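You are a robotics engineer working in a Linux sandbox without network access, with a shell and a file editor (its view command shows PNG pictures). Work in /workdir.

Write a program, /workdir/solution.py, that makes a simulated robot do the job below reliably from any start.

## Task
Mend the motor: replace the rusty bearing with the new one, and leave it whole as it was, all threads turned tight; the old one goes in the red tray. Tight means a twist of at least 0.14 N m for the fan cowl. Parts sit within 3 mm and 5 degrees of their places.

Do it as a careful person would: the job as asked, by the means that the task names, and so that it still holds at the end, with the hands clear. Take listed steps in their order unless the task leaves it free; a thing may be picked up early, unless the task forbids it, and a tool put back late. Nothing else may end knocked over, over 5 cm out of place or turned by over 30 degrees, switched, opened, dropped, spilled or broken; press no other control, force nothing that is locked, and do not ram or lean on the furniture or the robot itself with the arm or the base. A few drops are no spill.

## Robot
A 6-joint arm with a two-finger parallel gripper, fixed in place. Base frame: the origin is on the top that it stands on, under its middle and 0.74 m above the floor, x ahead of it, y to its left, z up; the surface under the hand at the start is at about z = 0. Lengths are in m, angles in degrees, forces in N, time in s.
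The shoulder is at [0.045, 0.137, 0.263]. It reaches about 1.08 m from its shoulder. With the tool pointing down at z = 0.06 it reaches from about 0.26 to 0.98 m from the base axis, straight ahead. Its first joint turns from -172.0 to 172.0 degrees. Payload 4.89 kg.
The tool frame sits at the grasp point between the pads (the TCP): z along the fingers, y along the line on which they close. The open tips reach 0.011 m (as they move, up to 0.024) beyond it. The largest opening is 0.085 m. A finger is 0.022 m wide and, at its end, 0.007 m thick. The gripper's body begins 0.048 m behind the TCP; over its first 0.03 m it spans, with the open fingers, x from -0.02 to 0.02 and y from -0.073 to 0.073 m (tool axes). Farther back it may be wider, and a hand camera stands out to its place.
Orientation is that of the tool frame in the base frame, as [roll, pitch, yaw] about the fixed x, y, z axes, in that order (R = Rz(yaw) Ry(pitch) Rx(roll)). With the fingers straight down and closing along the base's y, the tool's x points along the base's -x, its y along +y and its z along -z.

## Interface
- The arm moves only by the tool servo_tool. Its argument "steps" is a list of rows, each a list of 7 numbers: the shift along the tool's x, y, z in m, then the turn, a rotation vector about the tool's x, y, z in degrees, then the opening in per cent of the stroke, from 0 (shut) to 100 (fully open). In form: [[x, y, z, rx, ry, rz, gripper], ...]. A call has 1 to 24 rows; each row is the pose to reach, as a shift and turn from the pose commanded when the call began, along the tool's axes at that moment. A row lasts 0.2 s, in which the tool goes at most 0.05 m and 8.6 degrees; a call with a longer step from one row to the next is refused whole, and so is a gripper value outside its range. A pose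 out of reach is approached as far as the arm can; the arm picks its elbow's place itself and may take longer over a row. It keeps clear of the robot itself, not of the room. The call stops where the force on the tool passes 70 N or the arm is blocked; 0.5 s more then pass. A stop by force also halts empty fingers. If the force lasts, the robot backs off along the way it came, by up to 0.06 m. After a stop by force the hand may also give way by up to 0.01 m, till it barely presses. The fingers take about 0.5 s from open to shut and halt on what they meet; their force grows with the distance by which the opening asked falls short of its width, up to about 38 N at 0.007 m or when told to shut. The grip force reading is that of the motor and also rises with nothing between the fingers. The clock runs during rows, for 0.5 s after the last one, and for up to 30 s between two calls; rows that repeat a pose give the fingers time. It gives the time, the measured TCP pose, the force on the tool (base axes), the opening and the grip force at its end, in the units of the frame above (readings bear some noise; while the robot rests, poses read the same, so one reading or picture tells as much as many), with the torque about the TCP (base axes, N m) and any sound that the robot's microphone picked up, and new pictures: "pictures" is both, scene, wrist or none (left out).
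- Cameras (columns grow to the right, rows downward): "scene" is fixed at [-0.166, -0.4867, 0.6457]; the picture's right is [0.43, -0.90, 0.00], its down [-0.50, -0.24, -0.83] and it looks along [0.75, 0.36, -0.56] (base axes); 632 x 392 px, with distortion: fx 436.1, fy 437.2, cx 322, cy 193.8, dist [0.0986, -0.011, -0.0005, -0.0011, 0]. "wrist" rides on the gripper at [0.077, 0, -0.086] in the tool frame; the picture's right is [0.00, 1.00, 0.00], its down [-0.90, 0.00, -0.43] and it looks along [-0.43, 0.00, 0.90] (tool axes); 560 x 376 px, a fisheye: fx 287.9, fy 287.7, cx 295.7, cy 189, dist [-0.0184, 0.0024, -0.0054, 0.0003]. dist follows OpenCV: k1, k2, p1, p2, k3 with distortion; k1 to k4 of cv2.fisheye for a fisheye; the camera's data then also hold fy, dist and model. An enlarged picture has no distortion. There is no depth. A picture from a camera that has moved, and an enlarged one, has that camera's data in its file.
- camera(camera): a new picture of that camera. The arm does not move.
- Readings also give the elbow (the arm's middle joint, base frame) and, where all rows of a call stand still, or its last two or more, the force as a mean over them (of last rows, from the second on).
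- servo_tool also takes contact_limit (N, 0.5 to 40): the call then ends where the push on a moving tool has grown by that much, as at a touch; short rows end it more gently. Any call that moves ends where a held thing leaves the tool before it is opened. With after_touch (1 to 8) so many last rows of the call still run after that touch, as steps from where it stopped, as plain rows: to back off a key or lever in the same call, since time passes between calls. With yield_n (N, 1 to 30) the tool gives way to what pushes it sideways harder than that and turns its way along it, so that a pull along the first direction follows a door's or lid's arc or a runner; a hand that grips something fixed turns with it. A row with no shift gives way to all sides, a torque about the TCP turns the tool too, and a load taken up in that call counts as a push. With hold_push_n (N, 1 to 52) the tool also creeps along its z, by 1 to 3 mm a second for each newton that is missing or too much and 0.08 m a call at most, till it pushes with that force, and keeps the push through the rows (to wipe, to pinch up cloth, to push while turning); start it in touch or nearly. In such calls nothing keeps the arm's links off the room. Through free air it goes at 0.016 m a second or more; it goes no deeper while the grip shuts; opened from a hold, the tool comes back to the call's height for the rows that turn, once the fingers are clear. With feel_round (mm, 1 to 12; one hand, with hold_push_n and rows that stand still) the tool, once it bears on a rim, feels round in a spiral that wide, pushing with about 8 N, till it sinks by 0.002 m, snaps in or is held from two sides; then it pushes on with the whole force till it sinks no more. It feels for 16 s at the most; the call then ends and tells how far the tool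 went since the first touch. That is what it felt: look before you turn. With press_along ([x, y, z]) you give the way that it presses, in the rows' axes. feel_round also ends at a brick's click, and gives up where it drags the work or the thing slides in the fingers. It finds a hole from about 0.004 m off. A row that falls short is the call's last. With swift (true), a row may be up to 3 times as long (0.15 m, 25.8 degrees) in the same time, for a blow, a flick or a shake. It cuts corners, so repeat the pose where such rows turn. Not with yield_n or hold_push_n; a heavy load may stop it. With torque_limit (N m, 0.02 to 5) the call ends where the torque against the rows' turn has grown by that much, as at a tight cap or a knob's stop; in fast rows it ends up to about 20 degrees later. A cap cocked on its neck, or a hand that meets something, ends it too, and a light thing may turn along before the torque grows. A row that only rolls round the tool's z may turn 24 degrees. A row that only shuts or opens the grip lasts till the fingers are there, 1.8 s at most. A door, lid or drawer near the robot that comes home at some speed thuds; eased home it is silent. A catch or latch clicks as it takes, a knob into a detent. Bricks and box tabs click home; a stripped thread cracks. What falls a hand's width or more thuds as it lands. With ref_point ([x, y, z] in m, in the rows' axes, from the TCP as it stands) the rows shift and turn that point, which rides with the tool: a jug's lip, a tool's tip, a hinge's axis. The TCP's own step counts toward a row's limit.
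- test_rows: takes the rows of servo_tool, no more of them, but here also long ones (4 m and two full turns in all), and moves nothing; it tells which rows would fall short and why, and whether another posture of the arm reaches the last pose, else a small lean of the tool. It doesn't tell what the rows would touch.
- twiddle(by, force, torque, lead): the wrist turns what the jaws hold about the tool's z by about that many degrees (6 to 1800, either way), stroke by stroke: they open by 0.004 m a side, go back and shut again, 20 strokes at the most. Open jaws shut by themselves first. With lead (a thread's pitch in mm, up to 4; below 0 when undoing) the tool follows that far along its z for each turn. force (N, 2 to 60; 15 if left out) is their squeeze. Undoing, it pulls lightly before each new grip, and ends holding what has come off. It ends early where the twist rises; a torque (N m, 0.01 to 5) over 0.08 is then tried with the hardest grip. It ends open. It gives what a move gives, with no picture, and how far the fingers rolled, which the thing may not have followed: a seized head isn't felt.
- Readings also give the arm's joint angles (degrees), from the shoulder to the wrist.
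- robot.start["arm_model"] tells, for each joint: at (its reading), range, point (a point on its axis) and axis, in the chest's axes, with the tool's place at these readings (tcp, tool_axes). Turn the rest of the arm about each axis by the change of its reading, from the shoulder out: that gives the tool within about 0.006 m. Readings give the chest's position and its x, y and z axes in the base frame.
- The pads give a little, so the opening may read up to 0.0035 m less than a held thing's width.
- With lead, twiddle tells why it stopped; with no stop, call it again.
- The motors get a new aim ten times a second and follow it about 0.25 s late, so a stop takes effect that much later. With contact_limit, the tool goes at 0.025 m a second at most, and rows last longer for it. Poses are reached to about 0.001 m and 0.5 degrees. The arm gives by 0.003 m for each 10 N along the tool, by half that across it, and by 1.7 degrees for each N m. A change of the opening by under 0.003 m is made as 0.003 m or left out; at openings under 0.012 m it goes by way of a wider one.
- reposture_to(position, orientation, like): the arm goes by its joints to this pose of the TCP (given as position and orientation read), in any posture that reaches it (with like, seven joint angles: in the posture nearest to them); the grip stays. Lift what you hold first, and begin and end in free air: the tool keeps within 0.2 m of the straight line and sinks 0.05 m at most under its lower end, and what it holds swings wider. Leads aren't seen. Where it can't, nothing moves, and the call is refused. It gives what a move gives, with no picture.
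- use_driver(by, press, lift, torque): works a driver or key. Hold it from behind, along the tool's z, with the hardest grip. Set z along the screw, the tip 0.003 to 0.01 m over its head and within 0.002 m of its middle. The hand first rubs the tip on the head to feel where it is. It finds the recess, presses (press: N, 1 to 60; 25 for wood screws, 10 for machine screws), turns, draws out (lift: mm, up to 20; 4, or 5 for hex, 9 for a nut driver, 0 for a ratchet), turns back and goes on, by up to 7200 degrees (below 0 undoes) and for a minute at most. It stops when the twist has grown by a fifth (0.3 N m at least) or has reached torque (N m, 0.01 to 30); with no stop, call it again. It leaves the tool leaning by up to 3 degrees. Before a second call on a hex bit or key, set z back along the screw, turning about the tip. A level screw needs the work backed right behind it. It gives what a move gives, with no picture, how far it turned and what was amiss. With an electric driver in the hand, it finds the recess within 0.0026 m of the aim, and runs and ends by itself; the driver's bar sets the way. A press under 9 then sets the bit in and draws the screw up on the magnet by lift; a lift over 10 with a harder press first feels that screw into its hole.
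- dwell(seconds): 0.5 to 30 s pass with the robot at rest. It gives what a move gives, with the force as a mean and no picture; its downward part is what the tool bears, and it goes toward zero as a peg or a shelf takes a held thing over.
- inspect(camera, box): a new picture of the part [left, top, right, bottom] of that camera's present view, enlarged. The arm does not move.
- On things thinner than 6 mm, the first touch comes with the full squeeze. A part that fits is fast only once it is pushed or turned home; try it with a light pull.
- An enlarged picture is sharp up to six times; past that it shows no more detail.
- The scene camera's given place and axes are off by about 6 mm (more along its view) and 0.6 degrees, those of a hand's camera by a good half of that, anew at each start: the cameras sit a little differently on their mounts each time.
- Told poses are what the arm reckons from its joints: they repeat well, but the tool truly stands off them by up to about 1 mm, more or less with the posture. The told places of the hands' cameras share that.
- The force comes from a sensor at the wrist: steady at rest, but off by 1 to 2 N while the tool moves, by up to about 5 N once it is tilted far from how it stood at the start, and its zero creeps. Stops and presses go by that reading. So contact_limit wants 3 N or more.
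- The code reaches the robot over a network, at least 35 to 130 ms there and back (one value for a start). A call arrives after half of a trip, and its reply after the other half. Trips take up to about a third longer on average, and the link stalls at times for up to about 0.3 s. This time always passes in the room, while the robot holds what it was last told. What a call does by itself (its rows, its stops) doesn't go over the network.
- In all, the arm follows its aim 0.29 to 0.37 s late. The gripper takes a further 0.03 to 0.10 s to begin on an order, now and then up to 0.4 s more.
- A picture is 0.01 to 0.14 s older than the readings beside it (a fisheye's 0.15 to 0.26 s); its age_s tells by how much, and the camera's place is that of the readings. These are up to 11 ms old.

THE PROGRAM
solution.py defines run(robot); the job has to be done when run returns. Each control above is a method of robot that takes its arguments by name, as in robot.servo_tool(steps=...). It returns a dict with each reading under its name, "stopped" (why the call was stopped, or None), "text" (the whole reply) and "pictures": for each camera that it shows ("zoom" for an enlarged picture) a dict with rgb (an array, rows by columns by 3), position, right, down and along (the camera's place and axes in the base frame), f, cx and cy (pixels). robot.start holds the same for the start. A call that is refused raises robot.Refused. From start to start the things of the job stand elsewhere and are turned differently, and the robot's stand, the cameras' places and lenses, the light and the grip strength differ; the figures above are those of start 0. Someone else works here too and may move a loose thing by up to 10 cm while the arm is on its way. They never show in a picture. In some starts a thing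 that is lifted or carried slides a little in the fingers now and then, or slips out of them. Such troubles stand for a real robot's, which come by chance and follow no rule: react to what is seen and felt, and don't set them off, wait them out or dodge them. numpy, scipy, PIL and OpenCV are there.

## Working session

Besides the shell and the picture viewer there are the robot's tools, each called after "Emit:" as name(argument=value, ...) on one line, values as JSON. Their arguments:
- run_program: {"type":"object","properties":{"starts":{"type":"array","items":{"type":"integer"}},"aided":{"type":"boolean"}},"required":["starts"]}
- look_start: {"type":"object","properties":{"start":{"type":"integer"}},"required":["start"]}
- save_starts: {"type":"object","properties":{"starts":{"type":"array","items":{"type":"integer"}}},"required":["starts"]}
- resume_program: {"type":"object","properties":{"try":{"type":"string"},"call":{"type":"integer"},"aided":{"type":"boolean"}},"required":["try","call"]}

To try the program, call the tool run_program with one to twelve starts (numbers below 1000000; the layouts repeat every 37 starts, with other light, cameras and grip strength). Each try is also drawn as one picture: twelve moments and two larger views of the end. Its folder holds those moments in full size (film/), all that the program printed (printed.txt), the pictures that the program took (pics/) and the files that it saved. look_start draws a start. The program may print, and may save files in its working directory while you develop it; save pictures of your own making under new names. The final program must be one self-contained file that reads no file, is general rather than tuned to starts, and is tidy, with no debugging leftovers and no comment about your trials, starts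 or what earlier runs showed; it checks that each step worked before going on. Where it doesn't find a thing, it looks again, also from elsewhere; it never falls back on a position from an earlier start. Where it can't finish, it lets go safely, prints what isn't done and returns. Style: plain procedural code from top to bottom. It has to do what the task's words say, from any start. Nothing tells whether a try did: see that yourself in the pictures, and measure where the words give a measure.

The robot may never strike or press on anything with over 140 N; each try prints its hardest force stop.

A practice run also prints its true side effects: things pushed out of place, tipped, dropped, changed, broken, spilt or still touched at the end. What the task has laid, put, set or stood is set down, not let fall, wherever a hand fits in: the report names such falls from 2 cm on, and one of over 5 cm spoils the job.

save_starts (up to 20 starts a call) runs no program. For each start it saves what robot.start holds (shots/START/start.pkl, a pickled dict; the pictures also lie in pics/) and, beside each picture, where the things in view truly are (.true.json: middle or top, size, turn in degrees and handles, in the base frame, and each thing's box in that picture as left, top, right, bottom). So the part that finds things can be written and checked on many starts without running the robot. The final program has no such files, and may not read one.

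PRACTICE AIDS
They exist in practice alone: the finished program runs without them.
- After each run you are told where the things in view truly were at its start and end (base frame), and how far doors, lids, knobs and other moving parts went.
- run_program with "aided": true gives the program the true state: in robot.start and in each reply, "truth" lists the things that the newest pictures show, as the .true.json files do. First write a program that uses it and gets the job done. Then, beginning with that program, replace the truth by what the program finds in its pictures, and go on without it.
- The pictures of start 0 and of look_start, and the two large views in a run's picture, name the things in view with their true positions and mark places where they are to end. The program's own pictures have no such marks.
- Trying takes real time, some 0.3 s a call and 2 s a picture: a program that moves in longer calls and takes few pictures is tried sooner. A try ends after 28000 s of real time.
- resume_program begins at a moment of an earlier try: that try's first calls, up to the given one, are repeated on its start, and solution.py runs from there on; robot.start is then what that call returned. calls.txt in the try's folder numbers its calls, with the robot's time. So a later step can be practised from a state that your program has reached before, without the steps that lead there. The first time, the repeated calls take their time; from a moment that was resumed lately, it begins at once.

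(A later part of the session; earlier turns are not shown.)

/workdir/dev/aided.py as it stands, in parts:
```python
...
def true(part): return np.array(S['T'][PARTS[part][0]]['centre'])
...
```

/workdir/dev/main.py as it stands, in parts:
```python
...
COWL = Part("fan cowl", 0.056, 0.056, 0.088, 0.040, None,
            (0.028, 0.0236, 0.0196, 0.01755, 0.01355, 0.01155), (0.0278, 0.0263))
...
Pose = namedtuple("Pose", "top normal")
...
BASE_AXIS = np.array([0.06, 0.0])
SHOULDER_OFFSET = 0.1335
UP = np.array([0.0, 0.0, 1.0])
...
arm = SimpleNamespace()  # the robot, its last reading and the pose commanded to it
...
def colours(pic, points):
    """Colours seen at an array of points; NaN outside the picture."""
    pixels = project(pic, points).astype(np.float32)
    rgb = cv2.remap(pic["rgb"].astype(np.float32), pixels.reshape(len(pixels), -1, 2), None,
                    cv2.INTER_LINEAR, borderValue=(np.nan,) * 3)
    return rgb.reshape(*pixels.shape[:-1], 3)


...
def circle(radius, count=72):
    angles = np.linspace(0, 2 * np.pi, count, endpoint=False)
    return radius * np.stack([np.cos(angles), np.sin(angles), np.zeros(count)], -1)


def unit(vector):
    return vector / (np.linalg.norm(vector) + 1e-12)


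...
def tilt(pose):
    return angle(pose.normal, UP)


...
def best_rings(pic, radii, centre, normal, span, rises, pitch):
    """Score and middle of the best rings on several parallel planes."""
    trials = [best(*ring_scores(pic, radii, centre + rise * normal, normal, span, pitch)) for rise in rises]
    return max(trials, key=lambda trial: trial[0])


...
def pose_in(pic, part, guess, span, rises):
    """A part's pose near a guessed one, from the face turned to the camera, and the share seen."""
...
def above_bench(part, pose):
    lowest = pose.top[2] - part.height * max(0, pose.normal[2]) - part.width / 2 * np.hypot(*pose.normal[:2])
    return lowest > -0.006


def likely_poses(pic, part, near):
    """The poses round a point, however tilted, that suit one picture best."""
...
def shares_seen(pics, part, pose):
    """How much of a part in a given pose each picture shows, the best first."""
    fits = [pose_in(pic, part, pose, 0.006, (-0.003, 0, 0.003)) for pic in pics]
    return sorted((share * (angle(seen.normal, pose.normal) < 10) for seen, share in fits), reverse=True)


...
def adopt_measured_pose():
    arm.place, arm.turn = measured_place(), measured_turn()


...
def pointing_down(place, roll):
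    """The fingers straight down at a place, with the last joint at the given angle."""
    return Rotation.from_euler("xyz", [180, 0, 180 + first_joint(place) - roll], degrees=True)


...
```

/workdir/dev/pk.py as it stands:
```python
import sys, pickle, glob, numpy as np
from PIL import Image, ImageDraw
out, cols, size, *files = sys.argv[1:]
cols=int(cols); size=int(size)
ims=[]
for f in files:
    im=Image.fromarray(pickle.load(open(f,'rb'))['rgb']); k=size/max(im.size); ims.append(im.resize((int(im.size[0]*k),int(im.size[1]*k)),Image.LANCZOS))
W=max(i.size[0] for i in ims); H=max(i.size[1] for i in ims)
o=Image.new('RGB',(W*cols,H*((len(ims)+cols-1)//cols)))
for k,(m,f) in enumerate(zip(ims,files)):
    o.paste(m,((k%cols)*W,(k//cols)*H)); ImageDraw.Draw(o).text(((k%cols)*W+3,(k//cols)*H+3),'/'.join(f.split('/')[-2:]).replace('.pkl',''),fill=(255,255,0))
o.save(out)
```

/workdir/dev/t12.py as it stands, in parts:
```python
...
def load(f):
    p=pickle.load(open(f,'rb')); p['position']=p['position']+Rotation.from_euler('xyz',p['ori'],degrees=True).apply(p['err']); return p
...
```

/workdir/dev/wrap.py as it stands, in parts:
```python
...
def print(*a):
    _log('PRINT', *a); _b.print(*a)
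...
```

View /workdir/runs/034_start14/film.png

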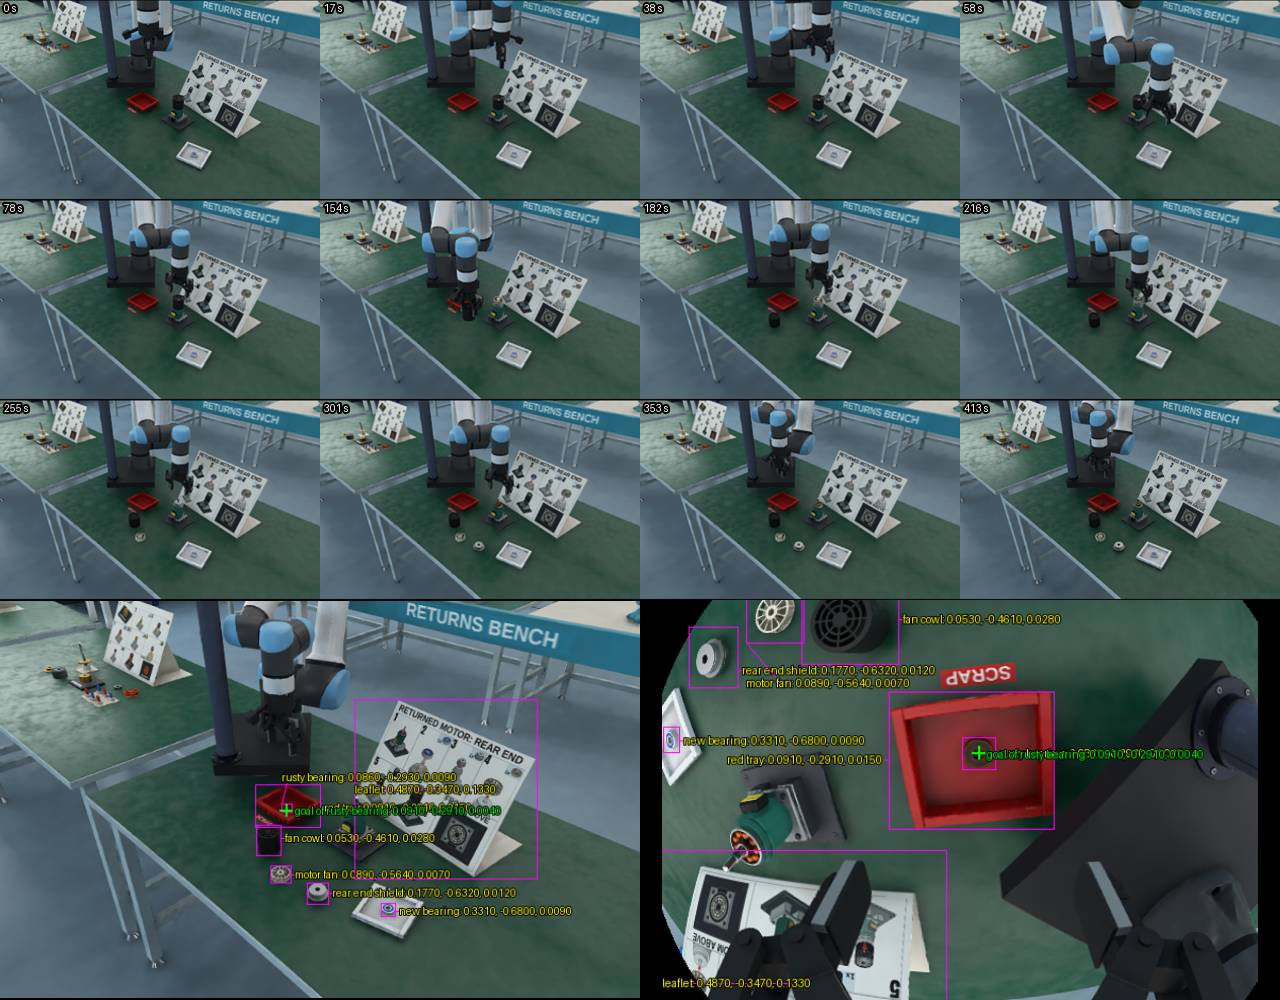

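```bash
cd /workdir; grep -h "meet the robot" runs/012_start14/log.txt runs/014_start14/log.txt runs/016_start39/log.txt runs/019_start6/log.txt runs/024_start6/log.txt runs/025_start6/log.txt | cut -c1-330 | sed -e 's/F=.*j6/j6/' | head -30; python - <<'P'
import pickle
s=pickle.load(open('shots/14/start.pkl','rb'))
print(s['arm_model']); print(s['text'])
P
```

```text
[go] t=209.5 p=[0.0882, -0.3048, 0.2105] o=[-179.9, -0.2, -152.2] F=[0.0, 0.9, -0.8] M=[-0.12, -0.02, -0.02] w=0.03 gf=37.5 ["out of reach, approached as far as the arm can: row 14 (row 14: the arm would meet the robot's body; short by "]
out of reach, approached as far as the arm can: row 14 (row 14: the arm would meet the robot's body; short by 0.004 m and 2.0 degrees)
113 scrap>reachable test_rows would fall short: row 1 (row 1: the arm would meet the robot's body; short by 0.008 m and 0.0 degrees; no clear posture reaches the last pose from here; it does with the tool turned by [2.0, 15.0, 0.0] degrees about the base axes)
114 scrap>reachable test_rows would fall short: row 1 (row 1: the arm would meet the robot's body; short by 0.047 m and 2.0 degrees; no clear posture reaches the last pose from here; it does with the tool turned by [-9.0, 12.0, 2.0] degrees about the base axes)
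118 scrap>reachable test_rows would fall short: row 1 (row 1: the arm would meet the robot's body; short by 0.004 m and 0.0 degrees; no clear posture reaches the last pose from here; it does with the tool turned by [1.0, -15.0, 0.0] degrees about the base axes)
169 take>grasp>lower t=409.7 p=[0.102, -0.2786, 0.0617] o=[180.0, -0.1, 175.3] j6=-105.0 out of reach, approached as far as the arm can: row 4 (row 4: the arm would meet the robot's body; short by 0.006 m and 0.0 degree
20 grasp>pull_clear>lower t=347.7 p=[0.1151, -0.2673, 0.0731] o=[-180.0, 0.1, 44.7] j6=27.5 out of reach, approached as far as the arm can: row 1 (row 1: the arm would meet the robot's body; short by 0.004 m and 0.0 degree
45 grasp>pull_clear>go_over t=420.1 p=[0.1142, -0.2667, 0.0761] o=[180.0, 0.0, 44.5] j6=27.5 out of reach, approached as far as the arm can: row 14 (row 14: the arm would meet the robot's body; short by 0.005 m and 0.0 degr
61 take>grasp>lower t=457.8 p=[0.1022, -0.2787, 0.061] o=[-179.9, 0.0, 175.5] j6=-105.3 out of reach, approached as far as the arm can: row 4 (row 4: the arm would meet the robot's body; short by 0.006 m and 0.0 degree
77 take>grasp>lower t=499.5 p=[0.1021, -0.2784, 0.0316] o=[-179.8, 0.0, -49.8] j6=119.9 out of reach, approached as far as the arm can: row 12 (row 12: the arm would meet the robot's body; short by 0.006 m and 0.0 degr
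99 grasp>pull_clear>go_over t=550.2 p=[0.1151, -0.2672, 0.0751] o=[-179.9, 0.0, 44.4] j6=27.9 out of reach, approached as far as the arm can: row 14 (row 14: the arm would meet the robot's body; short by 0.004 m and 0.0 degr
124 grasp>pull_clear>go_over t=623.0 p=[0.1143, -0.2673, 0.0747] o=[-179.8, 0.1, 42.3] j6=30.0 out of reach, approached as far as the arm can: row 14 (row 14: the arm would meet the robot's body; short by 0.004 m and 0.0 degr
140 take>grasp>lower t=660.9 p=[0.1025, -0.2785, 0.0627] o=[180.0, 0.2, 175.3] j6=-105.2 out of reach, approached as far as the arm can: row 4 (row 4: the arm would meet the robot's body; short by 0.007 m and 0.0 degree
156 take>grasp>lower t=702.2 p=[0.1018, -0.2783, 0.039] o=[180.0, 0.2, -49.6] j6=119.9 out of reach, approached as far as the arm can: row 10 (row 10: the arm would meet the robot's body; short by 0.006 m and 0.0 degr
23 grasp>pull_clear>lower t=356.2 p=[0.1223, -0.2812, 0.0378] o=[179.9, 0.1, -4.8] j6=79.6 out of reach, approached as far as the arm can: row 10 (row 10: the arm would meet the robot's body; short by 0.004 m and 0.0 degr
{'at': [-94.9, 9.68, 0.0, 84.52, 94.21, 90.03, -94.87], 'range': [[-170.0, 170.0], [-95.0, 112.0], [0.0, 0.0], [2.0, 164.0], [-66.0, 273.0], [-170.0, 170.0], [-175.0, 175.0]], 'point': [[0.06, 0.0, 0.0], [0.1975, -0.0118, 0.0], [0.1975, -0.0118, 0.0], [0.0609, -0.0718, 0.419], [0.0275, -0.4613, 0.3903], [0.154, -0.4721, 0.3903], [0.1454, -0.5718, 0.2903]], 'axis': [[0.0, 0.0, 1.0], [0.9963, -0.0854, 0.0], [0.0, 0.0, 0.0], [0.9963, -0.0854, 0.0], [-0.9963, 0.0854, 0.0], [0.0854, 0.9963, -0.0002], [-0.0005, -0.0001, -1.0]], 'slides': [False, False, False, False, False, False, False], 'tcp': [0.1454, -0.5718, 0.1483], 'tool_axes': [[-1.0, 0.0004, 0.0005], [0.0004, 1.0, -0.0001], [-0.0005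, -0.0001, -1.0]]}
time_s: 0.0
position: [0.1457, -0.5719, 0.4111]
orientation: [-180.0, 0.0, 180.0]
wrist_force: [0.0, 0.0, 0.0]
moment: [0.0, 0.0, 0.0]
grip_width: 0.0851
grasp_force: 0.1
joint angles: [-94.9, 9.7, 0.0, 84.5, 94.2, 90.0, -94.9]
elbow: [0.061, -0.0719, 0.6821]
chest position: [0.0001, -0.0, 0.2629]
chest axes: [[1.0, 0.0004, 0.0], [-0.0004, 1.0, 0.0], [0.0, 0.0, 1.0]]
```

```bash
cd /workdir; python - <<'P'
import pickle,glob,numpy as np,json
for k in range(20):
    s=pickle.load(open(f'shots/{k}/start.pkl','rb'))
    t=json.load(open(glob.glob(f'shots/{k}/pics/*scene.true.json')[0]))
    t=t if isinstance(t,list) else t.get('things',t)
    d={x['name']:np.round(x.get('centre',x.get('top',x.get('middle'))),2)[:2] for x in t}
    print(k,np.round(s['pictures']['scene']['position'],2),s['position'],d.get('red tray'),d.get('fan cowl'),d.get('new bearing'))
P
cat > dev/exp5.py <<'P'


def run(robot):
    vars(arm).update(robot=robot, reading=robot.start, opening=100.0, held=None, snapped=False, camera_error=np.zeros(3))
    adopt_measured_pose()
    import re
    print('scene', np.round(robot.start['pictures']['scene']['position'], 2))
    def place(r, j, z):
        a = np.radians(j) + np.arcsin(SHOULDER_OFFSET / r)
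        return np.array([BASE_AXIS[0] + r * np.cos(a), r * np.sin(a), z])
    for z in (0.03, 0.21, 0.36):
        for sign in (-1, 1):
            out = []
            for r in (0.28, 0.32, 0.36, 0.42, 0.5, 0.6, 0.75):
                js = [0] + [sign * j for j in list(range(60, 90, 10)) + list(range(90, 130, 2))]
                rows = []
                for j in js:
                    p = place(r, j, z); t = pointing_down(p, 0)
                    rows.append([*arm.turn.inv().apply(p - arm.place).tolist(), *(arm.turn.inv() * t).as_rotvec(degrees=True).tolist(), 100])
                try: text = robot.test_rows(steps=rows)['text']
                except robot.Refused as e: text = 'row 1 ' + str(e); print(text)
                m = re.search(r'rows? (\d+)', text)
                out.append(js[int(m[1]) - 1] if m else None)
            print(z, sign, out)
P
cat dev/main.py dev/exp5.py > solution.py
```

```text
0 [-0.17 -0.49  0.65] [0.3503, 0.1671, 0.3751] [ 0.31 -0.19] [ 0.55 -0.16] [ 0.77 -0.27]
1 [ 0.92 -0.53  0.86] [0.4376, -0.3683, 0.3323] [ 0.31 -0.24] [ 0.55 -0.22] [ 0.74 -0.34]
2 [ 0.07 -0.8   0.71] [0.4766, -0.3219, 0.3437] [ 0.31 -0.14] [ 0.55 -0.12] [ 0.61 -0.28]
3 [ 0.87 -0.72  0.74] [0.62, -0.1853, 0.3498] [ 0.21 -0.24] [ 0.45 -0.22] [ 0.56 -0.34]
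4 [ 0.69 -0.04  0.6 ] [0.2732, -0.3962, 0.3348] [ 0.29 -0.84] [ 0.27 -0.6 ] [ 0.33 -0.38]
5 [ 1.28 -0.83  0.94] [0.5322, 0.4472, 0.3528] [ 0.26 -0.24] [ 0.5  -0.22] [ 0.72 -0.28]
6 [ 0.4  -1.35  0.95] [0.2519, -0.4374, 0.349] [ 0.16 -0.28] [ 0.34 -0.44] [ 0.41 -0.62]
7 [ 0.7  -0.2   0.74] [0.0615, -0.4341, 0.4007] [ 0.19 -0.84] [ 0.16 -0.6 ] [ 0.27 -0.37]
8 [ 0.85 -0.73  0.67] [0.4044, -0.1732, 0.3532] [ 0.21 -0.24] [ 0.45 -0.22] [ 0.62 -0.21]
9 [ 0.01 -0.41  0.76] [0.5472, -0.0144, 0.3794] [ 0.36 -0.19] [ 0.6  -0.16] [ 0.77 -0.14]
10 [ 1.14 -0.46  0.67] [0.4346, 0.1902, 0.3376] [ 0.36 -0.19] [ 0.6  -0.16] [ 0.77 -0.12]
11 [1.14 0.18 0.62] [0.2946, -0.3995, 0.3266] [ 0.79 -0.26] [ 0.55 -0.28] [ 0.4  -0.33]
12 [-0.07 -1.01  0.86] [0.4721, -0.0962, 0.3594] [ 0.31 -0.14] [ 0.55 -0.12] [ 0.72 -0.22]
13 [ 1.09 -0.89  0.95] [0.2723, -0.4479, 0.3794] [ 0.26 -0.24] [ 0.5  -0.22] [ 0.69 -0.3 ]
14 [ 0.19 -1.5   0.85] [0.1457, -0.5719, 0.4111] [ 0.08 -0.28] [ 0.27 -0.44] [ 0.33 -0.68]
15 [1.27 0.27 0.97] [0.4241, -0.2902, 0.3846] [ 0.79 -0.26] [ 0.55 -0.28] [ 0.35 -0.33]
16 [1.04 0.08 0.84] [0.5673, -0.1687, 0.3561] [ 0.79 -0.26] [ 0.55 -0.28] [ 0.31 -0.28]
17 [ 1.14 -0.33  0.74] [0.2368, -0.4219, 0.3813] [ 0.31 -0.19] [ 0.55 -0.16] [ 0.73 -0.21]
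18 [-0.19 -0.49  0.91] [0.4829, -0.159, 0.4169] [ 0.16 -0.28] [ 0.34 -0.44] [ 0.46 -0.66]
19 [ 0.9  -0.7   0.76] [0.5683, -0.1933, 0.3369] [ 0.36 -0.09] [ 0.6  -0.06] [ 0.79 -0.23]
```

Emit:
run_program(starts=[14,10,0,6,2,5], aided=true)

```text
start 14: the program ran to its end; ended at 2 s after 42 calls; force stops 0; side effects: none; picture: runs/035_start14/film.png
truly, at the start (base frame, m): new bearing middle [0.331, -0.68, 0.009], turned -31.0 degrees; motor fan middle [0.272, -0.435, 0.129], turned -45.0 degrees; fan cowl middle [0.272, -0.435, 0.116], turned -45.0 degrees; red tray top [0.085, -0.283, 0.004], turned -45.0 degrees
truly, at the end (base frame, m): new bearing middle [0.331, -0.68, 0.009], turned -31.0 degrees; motor fan middle [0.272, -0.435, 0.129], turned -45.0 degrees; fan cowl middle [0.272, -0.435, 0.116], turned -45.0 degrees; red tray top [0.085, -0.283, 0.004], turned -45.0 degrees
scene [ 0.19 -1.5   0.85]
0.03 -1 [0, 0, -108, -110, -112, -116, None]
0.03 1 [0, 0, 128, 126, 126, 126, 124]
0.21 -1 [-118, -110, -108, -110, -116, -110, -116]
0.21 1 [60, 60, 60, 112, 126, 126, 126]
0.36 -1 [-118, -110, -108, -108, -116, -114, -114]
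0.36 1 [60, 60, 60, 60, 116, 126, 126]

start 10: the program ran to its end; ended at 6 s after 42 calls; force stops 0; side effects: none; picture: runs/035_start10/film.png
truly, at the start (base frame, m): new bearing middle [0.773, -0.119, 0.009], turned 12.0 degrees; motor fan middle [0.6, -0.165, 0.129], turned 0.0 degrees; fan cowl middle [0.6, -0.165, 0.116], turned 0.0 degrees; red tray top [0.36, -0.19, 0.004], turned 0.0 degrees; leaflet middle [0.535, 0.067, 0.133], turned 2.0 degrees
truly, at the end (base frame, m): new bearing middle [0.773, -0.119, 0.009], turned 12.0 degrees; motor fan middle [0.6, -0.165, 0.129], turned 0.0 degrees; fan cowl middle [0.6, -0.165, 0.116], turned 0.0 degrees; red tray top [0.36, -0.19, 0.004], turned 0.0 degrees; leaflet middle [0.535, 0.067, 0.133], turned 2.0 degrees
scene [ 1.14 -0.46  0.67]
0.03 -1 [0, -60, -108, -110, -112, -116, None]
0.03 1 [0, 60, 128, 126, 126, 126, 126]
0.21 -1 [-118, -110, -108, -110, -116, -110, -116]
0.21 1 [60, 60, 60, 112, 126, 128, 126]
0.36 -1 [-118, -110, -108, -108, -116, -114, -114]
0.36 1 [60, 60, 60, 60, 116, 128, 126]

start 0: the program ran to its end; ended at 2 s after 42 calls; force stops 0; side effects: none; picture: runs/035_start0/film.png
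truly, at the start (base frame, m): new bearing middle [0.768, -0.273, 0.009], turned -32.0 degrees; motor fan middle [0.55, -0.165, 0.129], turned 0.0 degrees; fan cowl middle [0.55, -0.165, 0.116], turned 0.0 degrees; red tray top [0.31, -0.19, 0.004], turned 0.0 degrees; leaflet middle [0.619, 0.054, 0.133], turned -2.0 degrees
truly, at the end (base frame, m): new bearing middle [0.768, -0.273, 0.009], turned -32.0 degrees; motor fan middle [0.55, -0.165, 0.129], turned 0.0 degrees; fan cowl middle [0.55, -0.165, 0.116], turned 0.0 degrees; red tray top [0.31, -0.19, 0.004], turned 0.0 degrees; leaflet middle [0.619, 0.054, 0.133], turned -2.0 degrees
scene [-0.17 -0.49  0.65]
0.03 -1 [0, -60, -108, -110, -112, -116, None]
0.03 1 [0, 60, 128, 126, 126, 126, 124]
0.21 -1 [-118, -110, -108, -110, -116, -110, -116]
0.21 1 [60, 60, 60, 112, 126, 126, 126]
0.36 -1 [-118, -110, -108, -108, -116, -114, -114]
0.36 1 [60, 60, 60, 60, 116, 126, 126]

start 6: the program ran to its end; ended at 2 s after 42 calls; force stops 0; side effects: none; picture: runs/035_start6/film.png
truly, at the start (base frame, m): new bearing middle [0.407, -0.625, 0.009], turned -58.0 degrees; motor fan middle [0.343, -0.435, 0.129], turned -45.0 degrees; fan cowl middle [0.343, -0.435, 0.116], turned -45.0 degrees; red tray top [0.156, -0.283, 0.004], turned -45.0 degrees; red tray middle [0.156, -0.283, 0.015], turned -45.0 degrees; white spares tray middle [0.407, -0.625, 0.007], turned -58.0 degrees; leaflet middle [0.537, -0.251, 0.133], turned -46.0 degrees
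truly, at the end (base frame, m): new bearing middle [0.407, -0.625, 0.009], turned -58.0 degrees; motor fan middle [0.343, -0.435, 0.129], turned -45.0 degrees; fan cowl middle [0.343, -0.435, 0.116], turned -45.0 degrees; red tray top [0.156, -0.283, 0.004], turned -45.0 degrees; red tray middle [0.156, -0.283, 0.015], turned -45.0 degrees; white spares tray middle [0.407, -0.625, 0.007], turned -58.0 degrees; leaflet middle [0.537, -0.251, 0.133], turned -46.0 degrees
scene [ 0.4  -1.35  0.95]
0.03 -1 [0, -60, -108, -110, -112, -116, None]
0.03 1 [0, 60, 128, 126, 126, 126, 124]
0.21 -1 [-118, -110, -108, -110, -116, -110, -116]
0.21 1 [60, 60, 60, 112, 126, 126, 126]
0.36 -1 [-118, -110, -108, -108, -116, -114, -114]
0.36 1 [60, 60, 60, 60, 116, 126, 126]

start 2: the program ran to its end; ended at 2 s after 42 calls; force stops 0; side effects: none; picture: runs/035_start2/film.png
truly, at the start (base frame, m): new bearing middle [0.613, -0.275, 0.009], turned 21.0 degrees; motor fan middle [0.55, -0.115, 0.129], turned 0.0 degrees; fan cowl middle [0.55, -0.115, 0.116], turned 0.0 degrees; red tray top [0.31, -0.14, 0.004], turned 0.0 degrees; white spares tray middle [0.613, -0.275, 0.007], turned 21.0 degrees; red tray middle [0.31, -0.14, 0.015], turned 0.0 degrees
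truly, at the end (base frame, m): new bearing middle [0.613, -0.275, 0.009], turned 21.0 degrees; motor fan middle [0.55, -0.115, 0.129], turned 0.0 degrees; fan cowl middle [0.55, -0.115, 0.116], turned 0.0 degrees; red tray top [0.31, -0.14, 0.004], turned 0.0 degrees; white spares tray middle [0.613, -0.275, 0.007], turned 21.0 degrees; red tray middle [0.31, -0.14, 0.015], turned 0.0 degrees
scene [ 0.07 -0.8   0.71]
0.03 -1 [0, -60, -108, -110, -112, -116, None]
0.03 1 [0, 60, 128, 126, 126, 126, 126]
0.21 -1 [-118, -110, -108, -110, -116, -110, -116]
0.21 1 [60, 60, 60, 112, 126, 126, 126]
0.36 -1 [-118, -110, -108, -108, -116, -114, -114]
0.36 1 [60, 60, 60, 60, 116, 128, 126]

start 5: the program ran to its end; ended at 3 s after 42 calls; force stops 0; side effects: none; picture: runs/035_start5/film.png
truly, at the start (base frame, m): new bearing middle [0.725, -0.275, 0.009], turned 36.0 degrees; motor fan middle [0.5, -0.215, 0.129], turned 0.0 degrees; fan cowl middle [0.5, -0.215, 0.116], turned 0.0 degrees; red tray top [0.26, -0.24, 0.004], turned 0.0 degrees
truly, at the end (base frame, m): new bearing middle [0.725, -0.275, 0.009], turned 36.0 degrees; motor fan middle [0.5, -0.215, 0.129], turned 0.0 degrees; fan cowl middle [0.5, -0.215, 0.116], turned 0.0 degrees; red tray top [0.26, -0.24, 0.004], turned 0.0 degrees
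scene [ 1.28 -0.83  0.94]
0.03 -1 [0, -60, -108, -110, -112, -116, None]
0.03 1 [0, 60, 128, 126, 126, 126, 124]
0.21 -1 [-118, -112, -108, -110, -116, -110, -116]
0.21 1 [60, 60, 60, 112, 126, 126, 126]
0.36 -1 [-118, -110, -108, -108, -116, -114, -114]
0.36 1 [60, 60, 60, 60, 116, 126, 126]
```

```bash
cd /workdir; sed -n 116,130p runs/034_start16/log.txt | cut -c1-150; python dev/pk.py /tmp/a.png 4 300 $(sed -n 116,130p runs/034_start16/log.txt | grep inspect | awk '{printf "runs/034_start16/%03d.pkl ", $1}'); grep -h "true fan cowl.*tilt 1[78][0-9]" runs/*/log.txt | wc -l; grep -l "true fan cowl.*tilt 1[78][0-9]" runs/*/log.txt
```

```text
91 search_bench>examine>go_over t=283.6 p=[0.749, -0.2183, 0.2096] o=[-180.0, 0.2, 8.0] F=[-0.5, -0.1, 0.3] Mz=-0.01 w=0.0852 j6=143.8 
92 search_bench>examine>go_over t=285.0 p=[0.7595, -0.2154, 0.2091] o=[179.9, 0.1, -0.1] F=[-0.4, -0.4, 0.5] Mz=0.0 w=0.0852 j6=152.4 
93 search_bench>examine>close_up inspect
94 search_bench>examine>go_over t=297.6 p=[0.7271, -0.1371, 0.209] o=[179.7, 0.0, 45.0] F=[-0.3, -0.6, 0.4] Mz=0.0 w=0.0852 j6=112.1 
95 search_bench>examine>close_up inspect
96 search_bench>examine>go_over t=309.4 p=[0.6493, -0.1042, 0.209] o=[179.6, 0.2, 90.0] F=[-0.2, -0.9, 0.4] Mz=0.0 w=0.0852 j6=67.1 
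97 search_bench>examine>go_over t=310.8 p=[0.6485, -0.1046, 0.21] o=[-179.7, 0.0, 90.0] F=[-0.3, -0.9, 0.6] Mz=-0.02 w=0.0852 j6=67.0 
98 search_bench>examine>close_up inspect
99 search_bench>examine>go_over t=323.9 p=[0.57, -0.1369, 0.2102] o=[-179.8, -0.2, 135.1] F=[-0.2, -0.5, 0.1] Mz=-0.01 w=0.0852 j6=15.2 
100 search_bench>examine>close_up inspect
101 search_bench>examine>go_over t=337.7 p=[0.537, -0.2156, 0.2107] o=[-180.0, -0.4, 180.0] F=[-0.2, -0.2, 0.7] Mz=-0.01 w=0.0852 j6=-39.0 
102 search_bench>examine>close_up inspect
103 search_bench>examine>go_over t=350.3 p=[0.5694, -0.2945, 0.2104] o=[179.6, -0.4, -134.9] F=[-0.5, 0.1, 0.5] Mz=-0.01 w=0.0852 j6=-88.1 
104 search_bench>examine>close_up inspect
       examine ['fan cowl', array([ 0.6486, -0.2154,  0.025 ])] -> (0, None)
32
runs/017_start83/log.txt
runs/019_start10/log.txt
runs/034_start10/log.txt
runs/034_start16/log.txt
```

View /tmp/a.png

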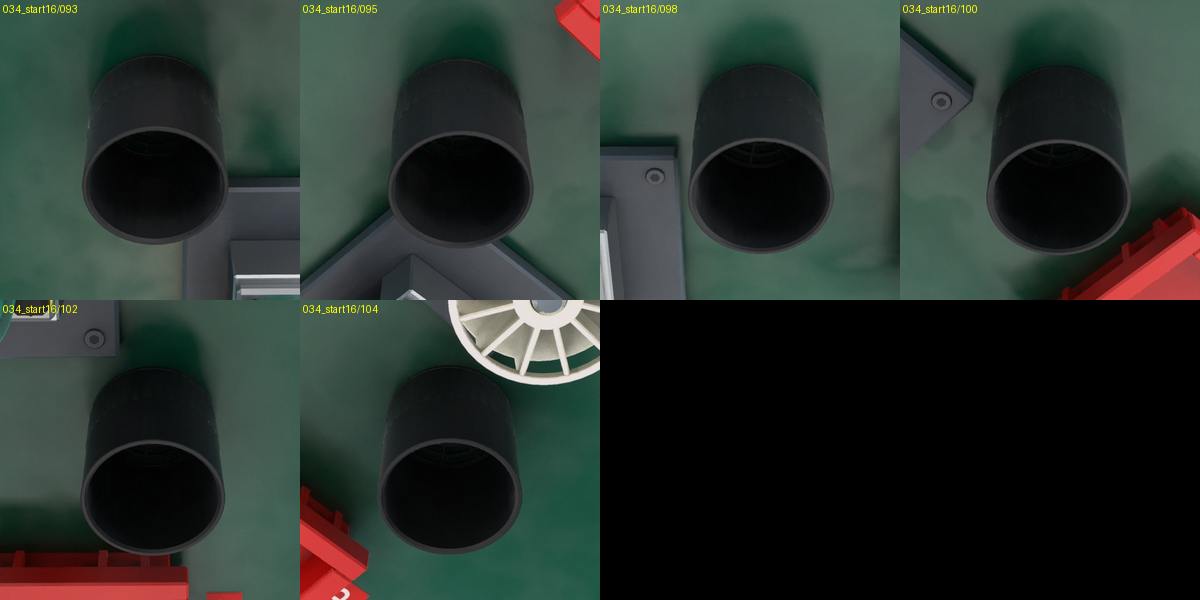

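```bash
cd /workdir; cat > dev/t13.py <<'P'
import pickle,sys,numpy as np
sys.path.insert(0,'dev')
from main import *
np.set_printoptions(suppress=True,precision=4)
near=np.array([0.6486,-0.2154,0.025])
for n in (93,95,98,100,102,104):
    pic=pickle.load(open(f'runs/034_start16/{n:03d}.pkl','rb'))
    sight=unit(pic['position']-near)
    ways = np.vstack([circle(np.sin(lean), int(1 + 42 * np.sin(lean))) + np.cos(lean) * UP for lean in np.radians([0, 10, 20, 30, 40, 90])])
    radii,depth,side=COWL.under,COWL.height,-1
    trials = [(*best_rings(pic, radii, near, way, 0.03, np.arange(-4, 5) * 0.009, 0.001), way) for way in ways[ways @ sight > 0.25]]
    for sc,c,way in sorted(trials,key=lambda t:-t[0])[:5]:
        pose,share=pose_in(pic,COWL,Pose(c-depth*way,side*way),0.003,(-0.004,0,0.004))
        print(n,round(sc,2),c,way,pose.top,round(tilt(pose)),share,above_bench(COWL,pose))
    g=Pose(np.array([0.652,-0.216,0]),-UP)
    print('  truth',pose_in(pic,COWL,g,0.003,(-0.004,0,0.004)), best_rings(pic,radii,np.array([0.652,-0.216,0.056]),UP,0.003,(0,),0.0005), best_rings(pic,radii,np.array([0.652,-0.216,0.056]),UP,0.003,(0,),0.001))
P
python dev/t13.py
```

```text
93 0.92 [ 0.6326 -0.2164  0.034 ] [0. 0. 1.] [ 0.6386 -0.2161 -0.0151] 179 0.7083333333333334 False
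93 0.86 [ 0.6289 -0.2164  0.0285] [0.1736 0.     0.9848] [ 0.632  -0.2159 -0.0161] 175 0.5694444444444444 False
93 0.86 [ 0.6338 -0.2166  0.0358] [ 0.1228 -0.1228  0.9848] [ 0.6238 -0.2108 -0.0206] 170 0.5208333333333334 False
93 0.84 [ 0.6338 -0.2162  0.0361] [0.1228 0.1228 0.9848] [ 0.6257 -0.2214 -0.0194] 171 0.4513888888888889 False
93 0.83 [ 0.6396 -0.2156  0.0432] [-0.     -0.1736  0.9848] [ 0.6382 -0.2078 -0.0157] 173 0.5208333333333334 False
  truth (Pose(top=array([ 0.6483, -0.216 , -0.0019]), normal=array([ 0.0145,  0.0021, -0.9999])), np.float64(0.7638888888888888)) (np.float32(0.7289558), array([ 0.649, -0.216,  0.056])) (np.float32(0.77204645), array([ 0.649, -0.216,  0.056]))
95 0.91 [ 0.6386 -0.2294  0.034 ] [0. 0. 1.] [ 0.6423 -0.2258 -0.0145] 179 0.7152777777777778 False
95 0.86 [ 0.6356 -0.2321  0.028 ] [0.     0.1736 0.9848] [ 0.6386 -0.2376 -0.0222] 172 0.5277777777777778 False
95 0.85 [ 0.6318 -0.2362  0.0206] [0.1228 0.1228 0.9848] [ 0.6286 -0.2408 -0.0292] 171 0.5138888888888888 False
95 0.82 [ 0.6358 -0.2324  0.0273] [0.1736 0.     0.9848] [ 0.6315 -0.2269 -0.02  ] 171 0.5416666666666666 False
95 0.8 [ 0.6443 -0.2241  0.0438] [-0.1228  0.1228  0.9848] [ 0.6468 -0.2303 -0.016 ] 175 0.5902777777777778 False
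  truth (Pose(top=array([ 0.6488, -0.2182, -0.0026]), normal=array([-0.004 ,  0.0134, -0.9999])), np.float64(0.7847222222222222)) (np.float32(0.6686817), array([ 0.6505, -0.2175,  0.056 ])) (np.float32(0.7314676), array([ 0.651, -0.217,  0.056]))
98 0.91 [ 0.6526 -0.2344  0.034 ] [0. 0. 1.] [ 0.6539 -0.2345 -0.0226] 179 0.6041666666666666 False
98 0.9 [ 0.6526 -0.2436  0.0208] [0.     0.1736 0.9848] [ 0.652  -0.2383 -0.0233] 176 0.6041666666666666 False
98 0.89 [ 0.6524 -0.2382  0.0283] [-0.1228  0.1228  0.9848] [ 0.6569 -0.2405 -0.023 ] 173 0.5833333333333334 False
98 0.87 [ 0.6518 -0.2382  0.0275] [0.1228 0.1228 0.9848] [ 0.6448 -0.2352 -0.0187] 172 0.5694444444444444 False
98 0.85 [ 0.6529 -0.2324  0.0349] [-0.1736  0.      0.9848] [ 0.661  -0.2292 -0.0195] 172 0.5277777777777778 False
  truth (Pose(top=array([ 0.6479, -0.2158, -0.0005]), normal=array([-0.0473,  0.0337, -0.9983])), np.float64(0.625)) (np.float32(0.6767616), array([ 0.65 , -0.217,  0.056])) (np.float32(0.78374064), array([ 0.652, -0.217,  0.056]))
100 0.94 [ 0.6646 -0.2284  0.034 ] [0. 0. 1.] [ 0.6601 -0.2239 -0.0154] 178 0.7013888888888888 False
100 0.89 [ 0.6714 -0.2342  0.021 ] [-0.1228  0.1228  0.9848] [ 0.6757 -0.2369 -0.0283] 171 0.5347222222222222 False
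100 0.88 [ 0.6718 -0.2344  0.02  ] [-0.1736  0.      0.9848] [ 0.6744 -0.229  -0.0243] 172 0.6111111111111112 False
100 0.88 [ 0.6676 -0.2312  0.0278] [0.     0.1736 0.9848] [ 0.6653 -0.2368 -0.0226] 172 0.5138888888888888 False
100 0.87 [ 0.6593 -0.2227  0.0437] [-0.1228 -0.1228  0.9848] [ 0.6666 -0.2212 -0.0169] 175 0.6597222222222222 False
  truth (Pose(top=array([ 0.6538, -0.2176, -0.0028]), normal=array([-0.0077,  0.0055, -1.    ])), np.float64(0.8819444444444444)) (np.float32(0.75823927), array([ 0.652 , -0.2165,  0.056 ])) (np.float32(0.80455804), array([ 0.653, -0.216,  0.056]))
102 0.95 [ 0.6696 -0.2144  0.034 ] [0. 0. 1.] [ 0.6637 -0.2148 -0.0154] 178 0.6875 False
102 0.91 [ 0.6787 -0.2144  0.0212] [-0.1736  0.      0.9848] [ 0.6822 -0.2174 -0.0267] 172 0.5416666666666666 False
102 0.89 [ 0.6734 -0.2146  0.0282] [-0.1228 -0.1228  0.9848] [ 0.6766 -0.2121 -0.022 ] 173 0.5416666666666666 False
102 0.88 [ 0.6744 -0.2152  0.0282] [-0.1228  0.1228  0.9848] [ 0.6738 -0.2182 -0.0202] 174 0.5972222222222222 False
102 0.86 [ 0.6686 -0.214   0.0344] [-0.     -0.1736  0.9848] [ 0.6656 -0.2086 -0.0168] 175 0.5347222222222222 False
  truth (Pose(top=array([ 0.6546, -0.2149, -0.0026]), normal=array([-0.008 , -0.0033, -1.    ])), np.float64(0.8888888888888888)) (np.float32(0.79813087), array([ 0.653 , -0.2145,  0.056 ])) (np.float32(0.80591273), array([ 0.652, -0.215,  0.056]))
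104 0.93 [ 0.6646 -0.2024  0.034 ] [0. 0. 1.] [ 0.6634 -0.2048 -0.0206] 178 0.6666666666666666 False
104 0.9 [ 0.6714 -0.1946  0.0213] [-0.1228 -0.1228  0.9848] [ 0.6729 -0.1967 -0.0271] 173 0.4930555555555556 False
104 0.9 [ 0.6673 -0.1984  0.0283] [-0.1736  0.      0.9848] [ 0.671  -0.201  -0.0206] 173 0.5208333333333334 False
104 0.89 [ 0.6676 -0.1987  0.028 ] [-0.     -0.1736  0.9848] [ 0.6623 -0.1974 -0.0215] 174 0.4791666666666667 False
104 0.85 [ 0.6593 -0.2071  0.0436] [-0.1228  0.1228  0.9848] [ 0.6663 -0.2112 -0.0153] 173 0.5208333333333334 False
  truth (Pose(top=array([ 0.6531, -0.2129, -0.0018]), normal=array([-0.0003, -0.0044, -1.    ])), np.float64(0.7222222222222222)) (np.float32(0.7103091), array([ 0.6525, -0.2135,  0.056 ])) (np.float32(0.7892494), array([ 0.652, -0.213,  0.056]))
```

```bash
cd /workdir; cat > dev/t14.py <<'P'
import pickle,sys,numpy as np
sys.path.insert(0,'dev')
from main import *
np.set_printoptions(suppress=True,precision=4,linewidth=200)
for n in (93,98,102):
    pic=pickle.load(open(f'runs/034_start16/{n:03d}.pkl','rb'))
    pic['position']=pic['position']+Rotation.from_euler('xyz',pic['ori'],degrees=True).apply(pic['err'])
    c0=np.array([0.652,-0.216,0.056])
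    sc,c=best_rings(pic,(0.0257,),c0,UP,0.004,(0,),0.0003)
    rs=np.arange(0.0235,0.030,0.00025)
    prof=np.array([np.nanmedian(np.log(colours(pic,c+circle(r,144))+12).mean(-1)) for r in rs])
    print(n,sc,c); print(' '.join(f'{(r+0.000125)*1000:.1f}:{d:.2f}' for r,d in zip(rs,np.diff(prof))))
P
python dev/t14.py; grep -n "examine \['fan cowl'" runs/017_start83/log.txt runs/019_start10/log.txt runs/02*/log.txt | cut -c1-250 | head -20
```

```text
93 0.8099077 [ 0.652 -0.216  0.056]
23.6:0.03 23.9:0.07 24.1:0.04 24.4:0.03 24.6:0.01 24.9:0.04 25.1:0.10 25.4:0.11 25.6:0.17 25.9:0.14 26.1:0.11 26.4:0.01 26.6:-0.02 26.9:-0.03 27.1:-0.02 27.4:0.01 27.6:0.01 27.9:-0.00 28.1:0.02 28.4:0.01 28.6:0.05 28.9:0.13 29.1:0.02 29.4:0.00 29.6:0.00
98 0.8111266 [ 0.6514 -0.2145  0.056 ]
23.6:0.04 23.9:0.01 24.1:0.04 24.4:0.03 24.6:0.04 24.9:0.12 25.1:0.21 25.4:0.17 25.6:0.22 25.9:0.08 26.1:0.10 26.4:-0.00 26.6:-0.03 26.9:-0.04 27.1:-0.04 27.4:0.03 27.6:0.05 27.9:0.01 28.1:0.00 28.4:0.06 28.6:0.08 28.9:0.04 29.1:-0.00 29.4:-0.00 29.6:-0.00
102 0.8480402 [ 0.6505 -0.2151  0.056 ]
23.6:0.00 23.9:0.02 24.1:0.02 24.4:0.00 24.6:-0.01 24.9:0.08 25.1:0.37 25.4:0.36 25.6:0.08 25.9:0.02 26.1:0.05 26.4:0.10 26.6:0.08 26.9:-0.06 27.1:0.03 27.4:0.05 27.6:-0.10 27.9:0.11 28.1:-0.03 28.4:-0.23 28.6:-0.18 28.9:-0.09 29.1:-0.01 29.4:-0.00 29.6:-0.00
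runs/019_start10/log.txt:175:       examine ['fan cowl', array([ 0.6004, -0.164 ,  0.138 ])] -> (np.int64(0), Pose(top=array([ 0.5889, -0.1523,  0.0586]), normal=array([ 0.004 ,  0.0018, -1.    ])))
runs/019_start10/log.txt:194:       examine ['fan cowl', array([ 0.7054, -0.302 ,  0.025 ])] -> (np.float64(0.7916666666666666), Pose(top=array([ 0.7019, -0.301 ,  0.0019]), normal=array([-0.0661,  0.0534, -0.9964])))
runs/019_start10/log.txt:313:       examine ['fan cowl', array([ 0.6004, -0.164 ,  0.138 ])] -> (np.int64(0), Pose(top=array([ 0.5889, -0.1522,  0.0584]), normal=array([ 0.0057,  0.0005, -1.    ])))
runs/019_start10/log.txt:332:       examine ['fan cowl', array([ 0.5974, -0.29  ,  0.025 ])] -> (np.float64(0.8078703703703703), Pose(top=array([ 0.6149, -0.2727,  0.0266]), normal=array([0.6885, 0.7252, 0.0064])))
runs/019_start10/log.txt:413:       examine ['fan cowl', array([ 0.6004, -0.164 ,  0.138 ])] -> (np.int64(0), Pose(top=array([ 0.5888, -0.1523,  0.0584]), normal=array([ 0.0016, -0.0006, -1.    ])))
runs/019_start10/log.txt:431:       examine ['fan cowl', array([ 0.6844, -0.368 ,  0.025 ])] -> (np.float64(0.7638888888888888), Pose(top=array([ 0.7013, -0.3483,  0.0267]), normal=array([ 0.6378,  0.7702, -0.0024])))
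```

```bash
cd /workdir; cat > dev/t15.py <<'P'
import pickle,sys,re,numpy as np
sys.path.insert(0,'dev')
from main import *
np.set_printoptions(suppress=True,precision=4,linewidth=200)
def case(run,line):
    L=open(f'runs/{run}/log.txt').read().split('\n')
    pt=np.array([float(x) for x in re.search(r'array\(\[(.*?)\]',L[line-1])[1].split(',')])
    pics=[]
    i=line-2
    while 'examine [' not in L[i] and 'changed_places [' not in L[i]:
        if 'inspect' in L[i]:
            p=pickle.load(open(f'runs/{run}/{int(L[i].split()[0]):03d}.pkl','rb'))
            p['position']=p['position']+Rotation.from_euler('xyz',p['ori'],degrees=True).apply(p['err']); pics.append(p)
        i-=1
    tr=[l for l in L[:line] if 'true fan cowl' in l][-1]
    return pt,pics,tr
for run,line in (('034_start16',130),('019_start10',194),('019_start10',332),('019_start10',175)):
    pt,pics,tr=case(run,line); print(run,line,tr)
    for under in ((0.0283,0.0254),(0.028,0.0256)):
        part=COWL._replace(under=under)
        import main; main.COWL=part
        poses=[q for p in pics for q in likely_poses(p,part,pt)]
        rated=[(shares_seen(pics,part,q)+[0],q) for q in poses]
        sh,q=max(rated,key=lambda t:sum(t[0]),default=([0,0],None))
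        print('  ',under,len(poses),np.round(sh,2),q and (q.top-0.028*q.normal,round(tilt(q))))
P
time python dev/t15.py
```

```text
Still running in the background as job /tmp/bash_jobs.1000/69e852c8b8a6 (pid 8152).
```

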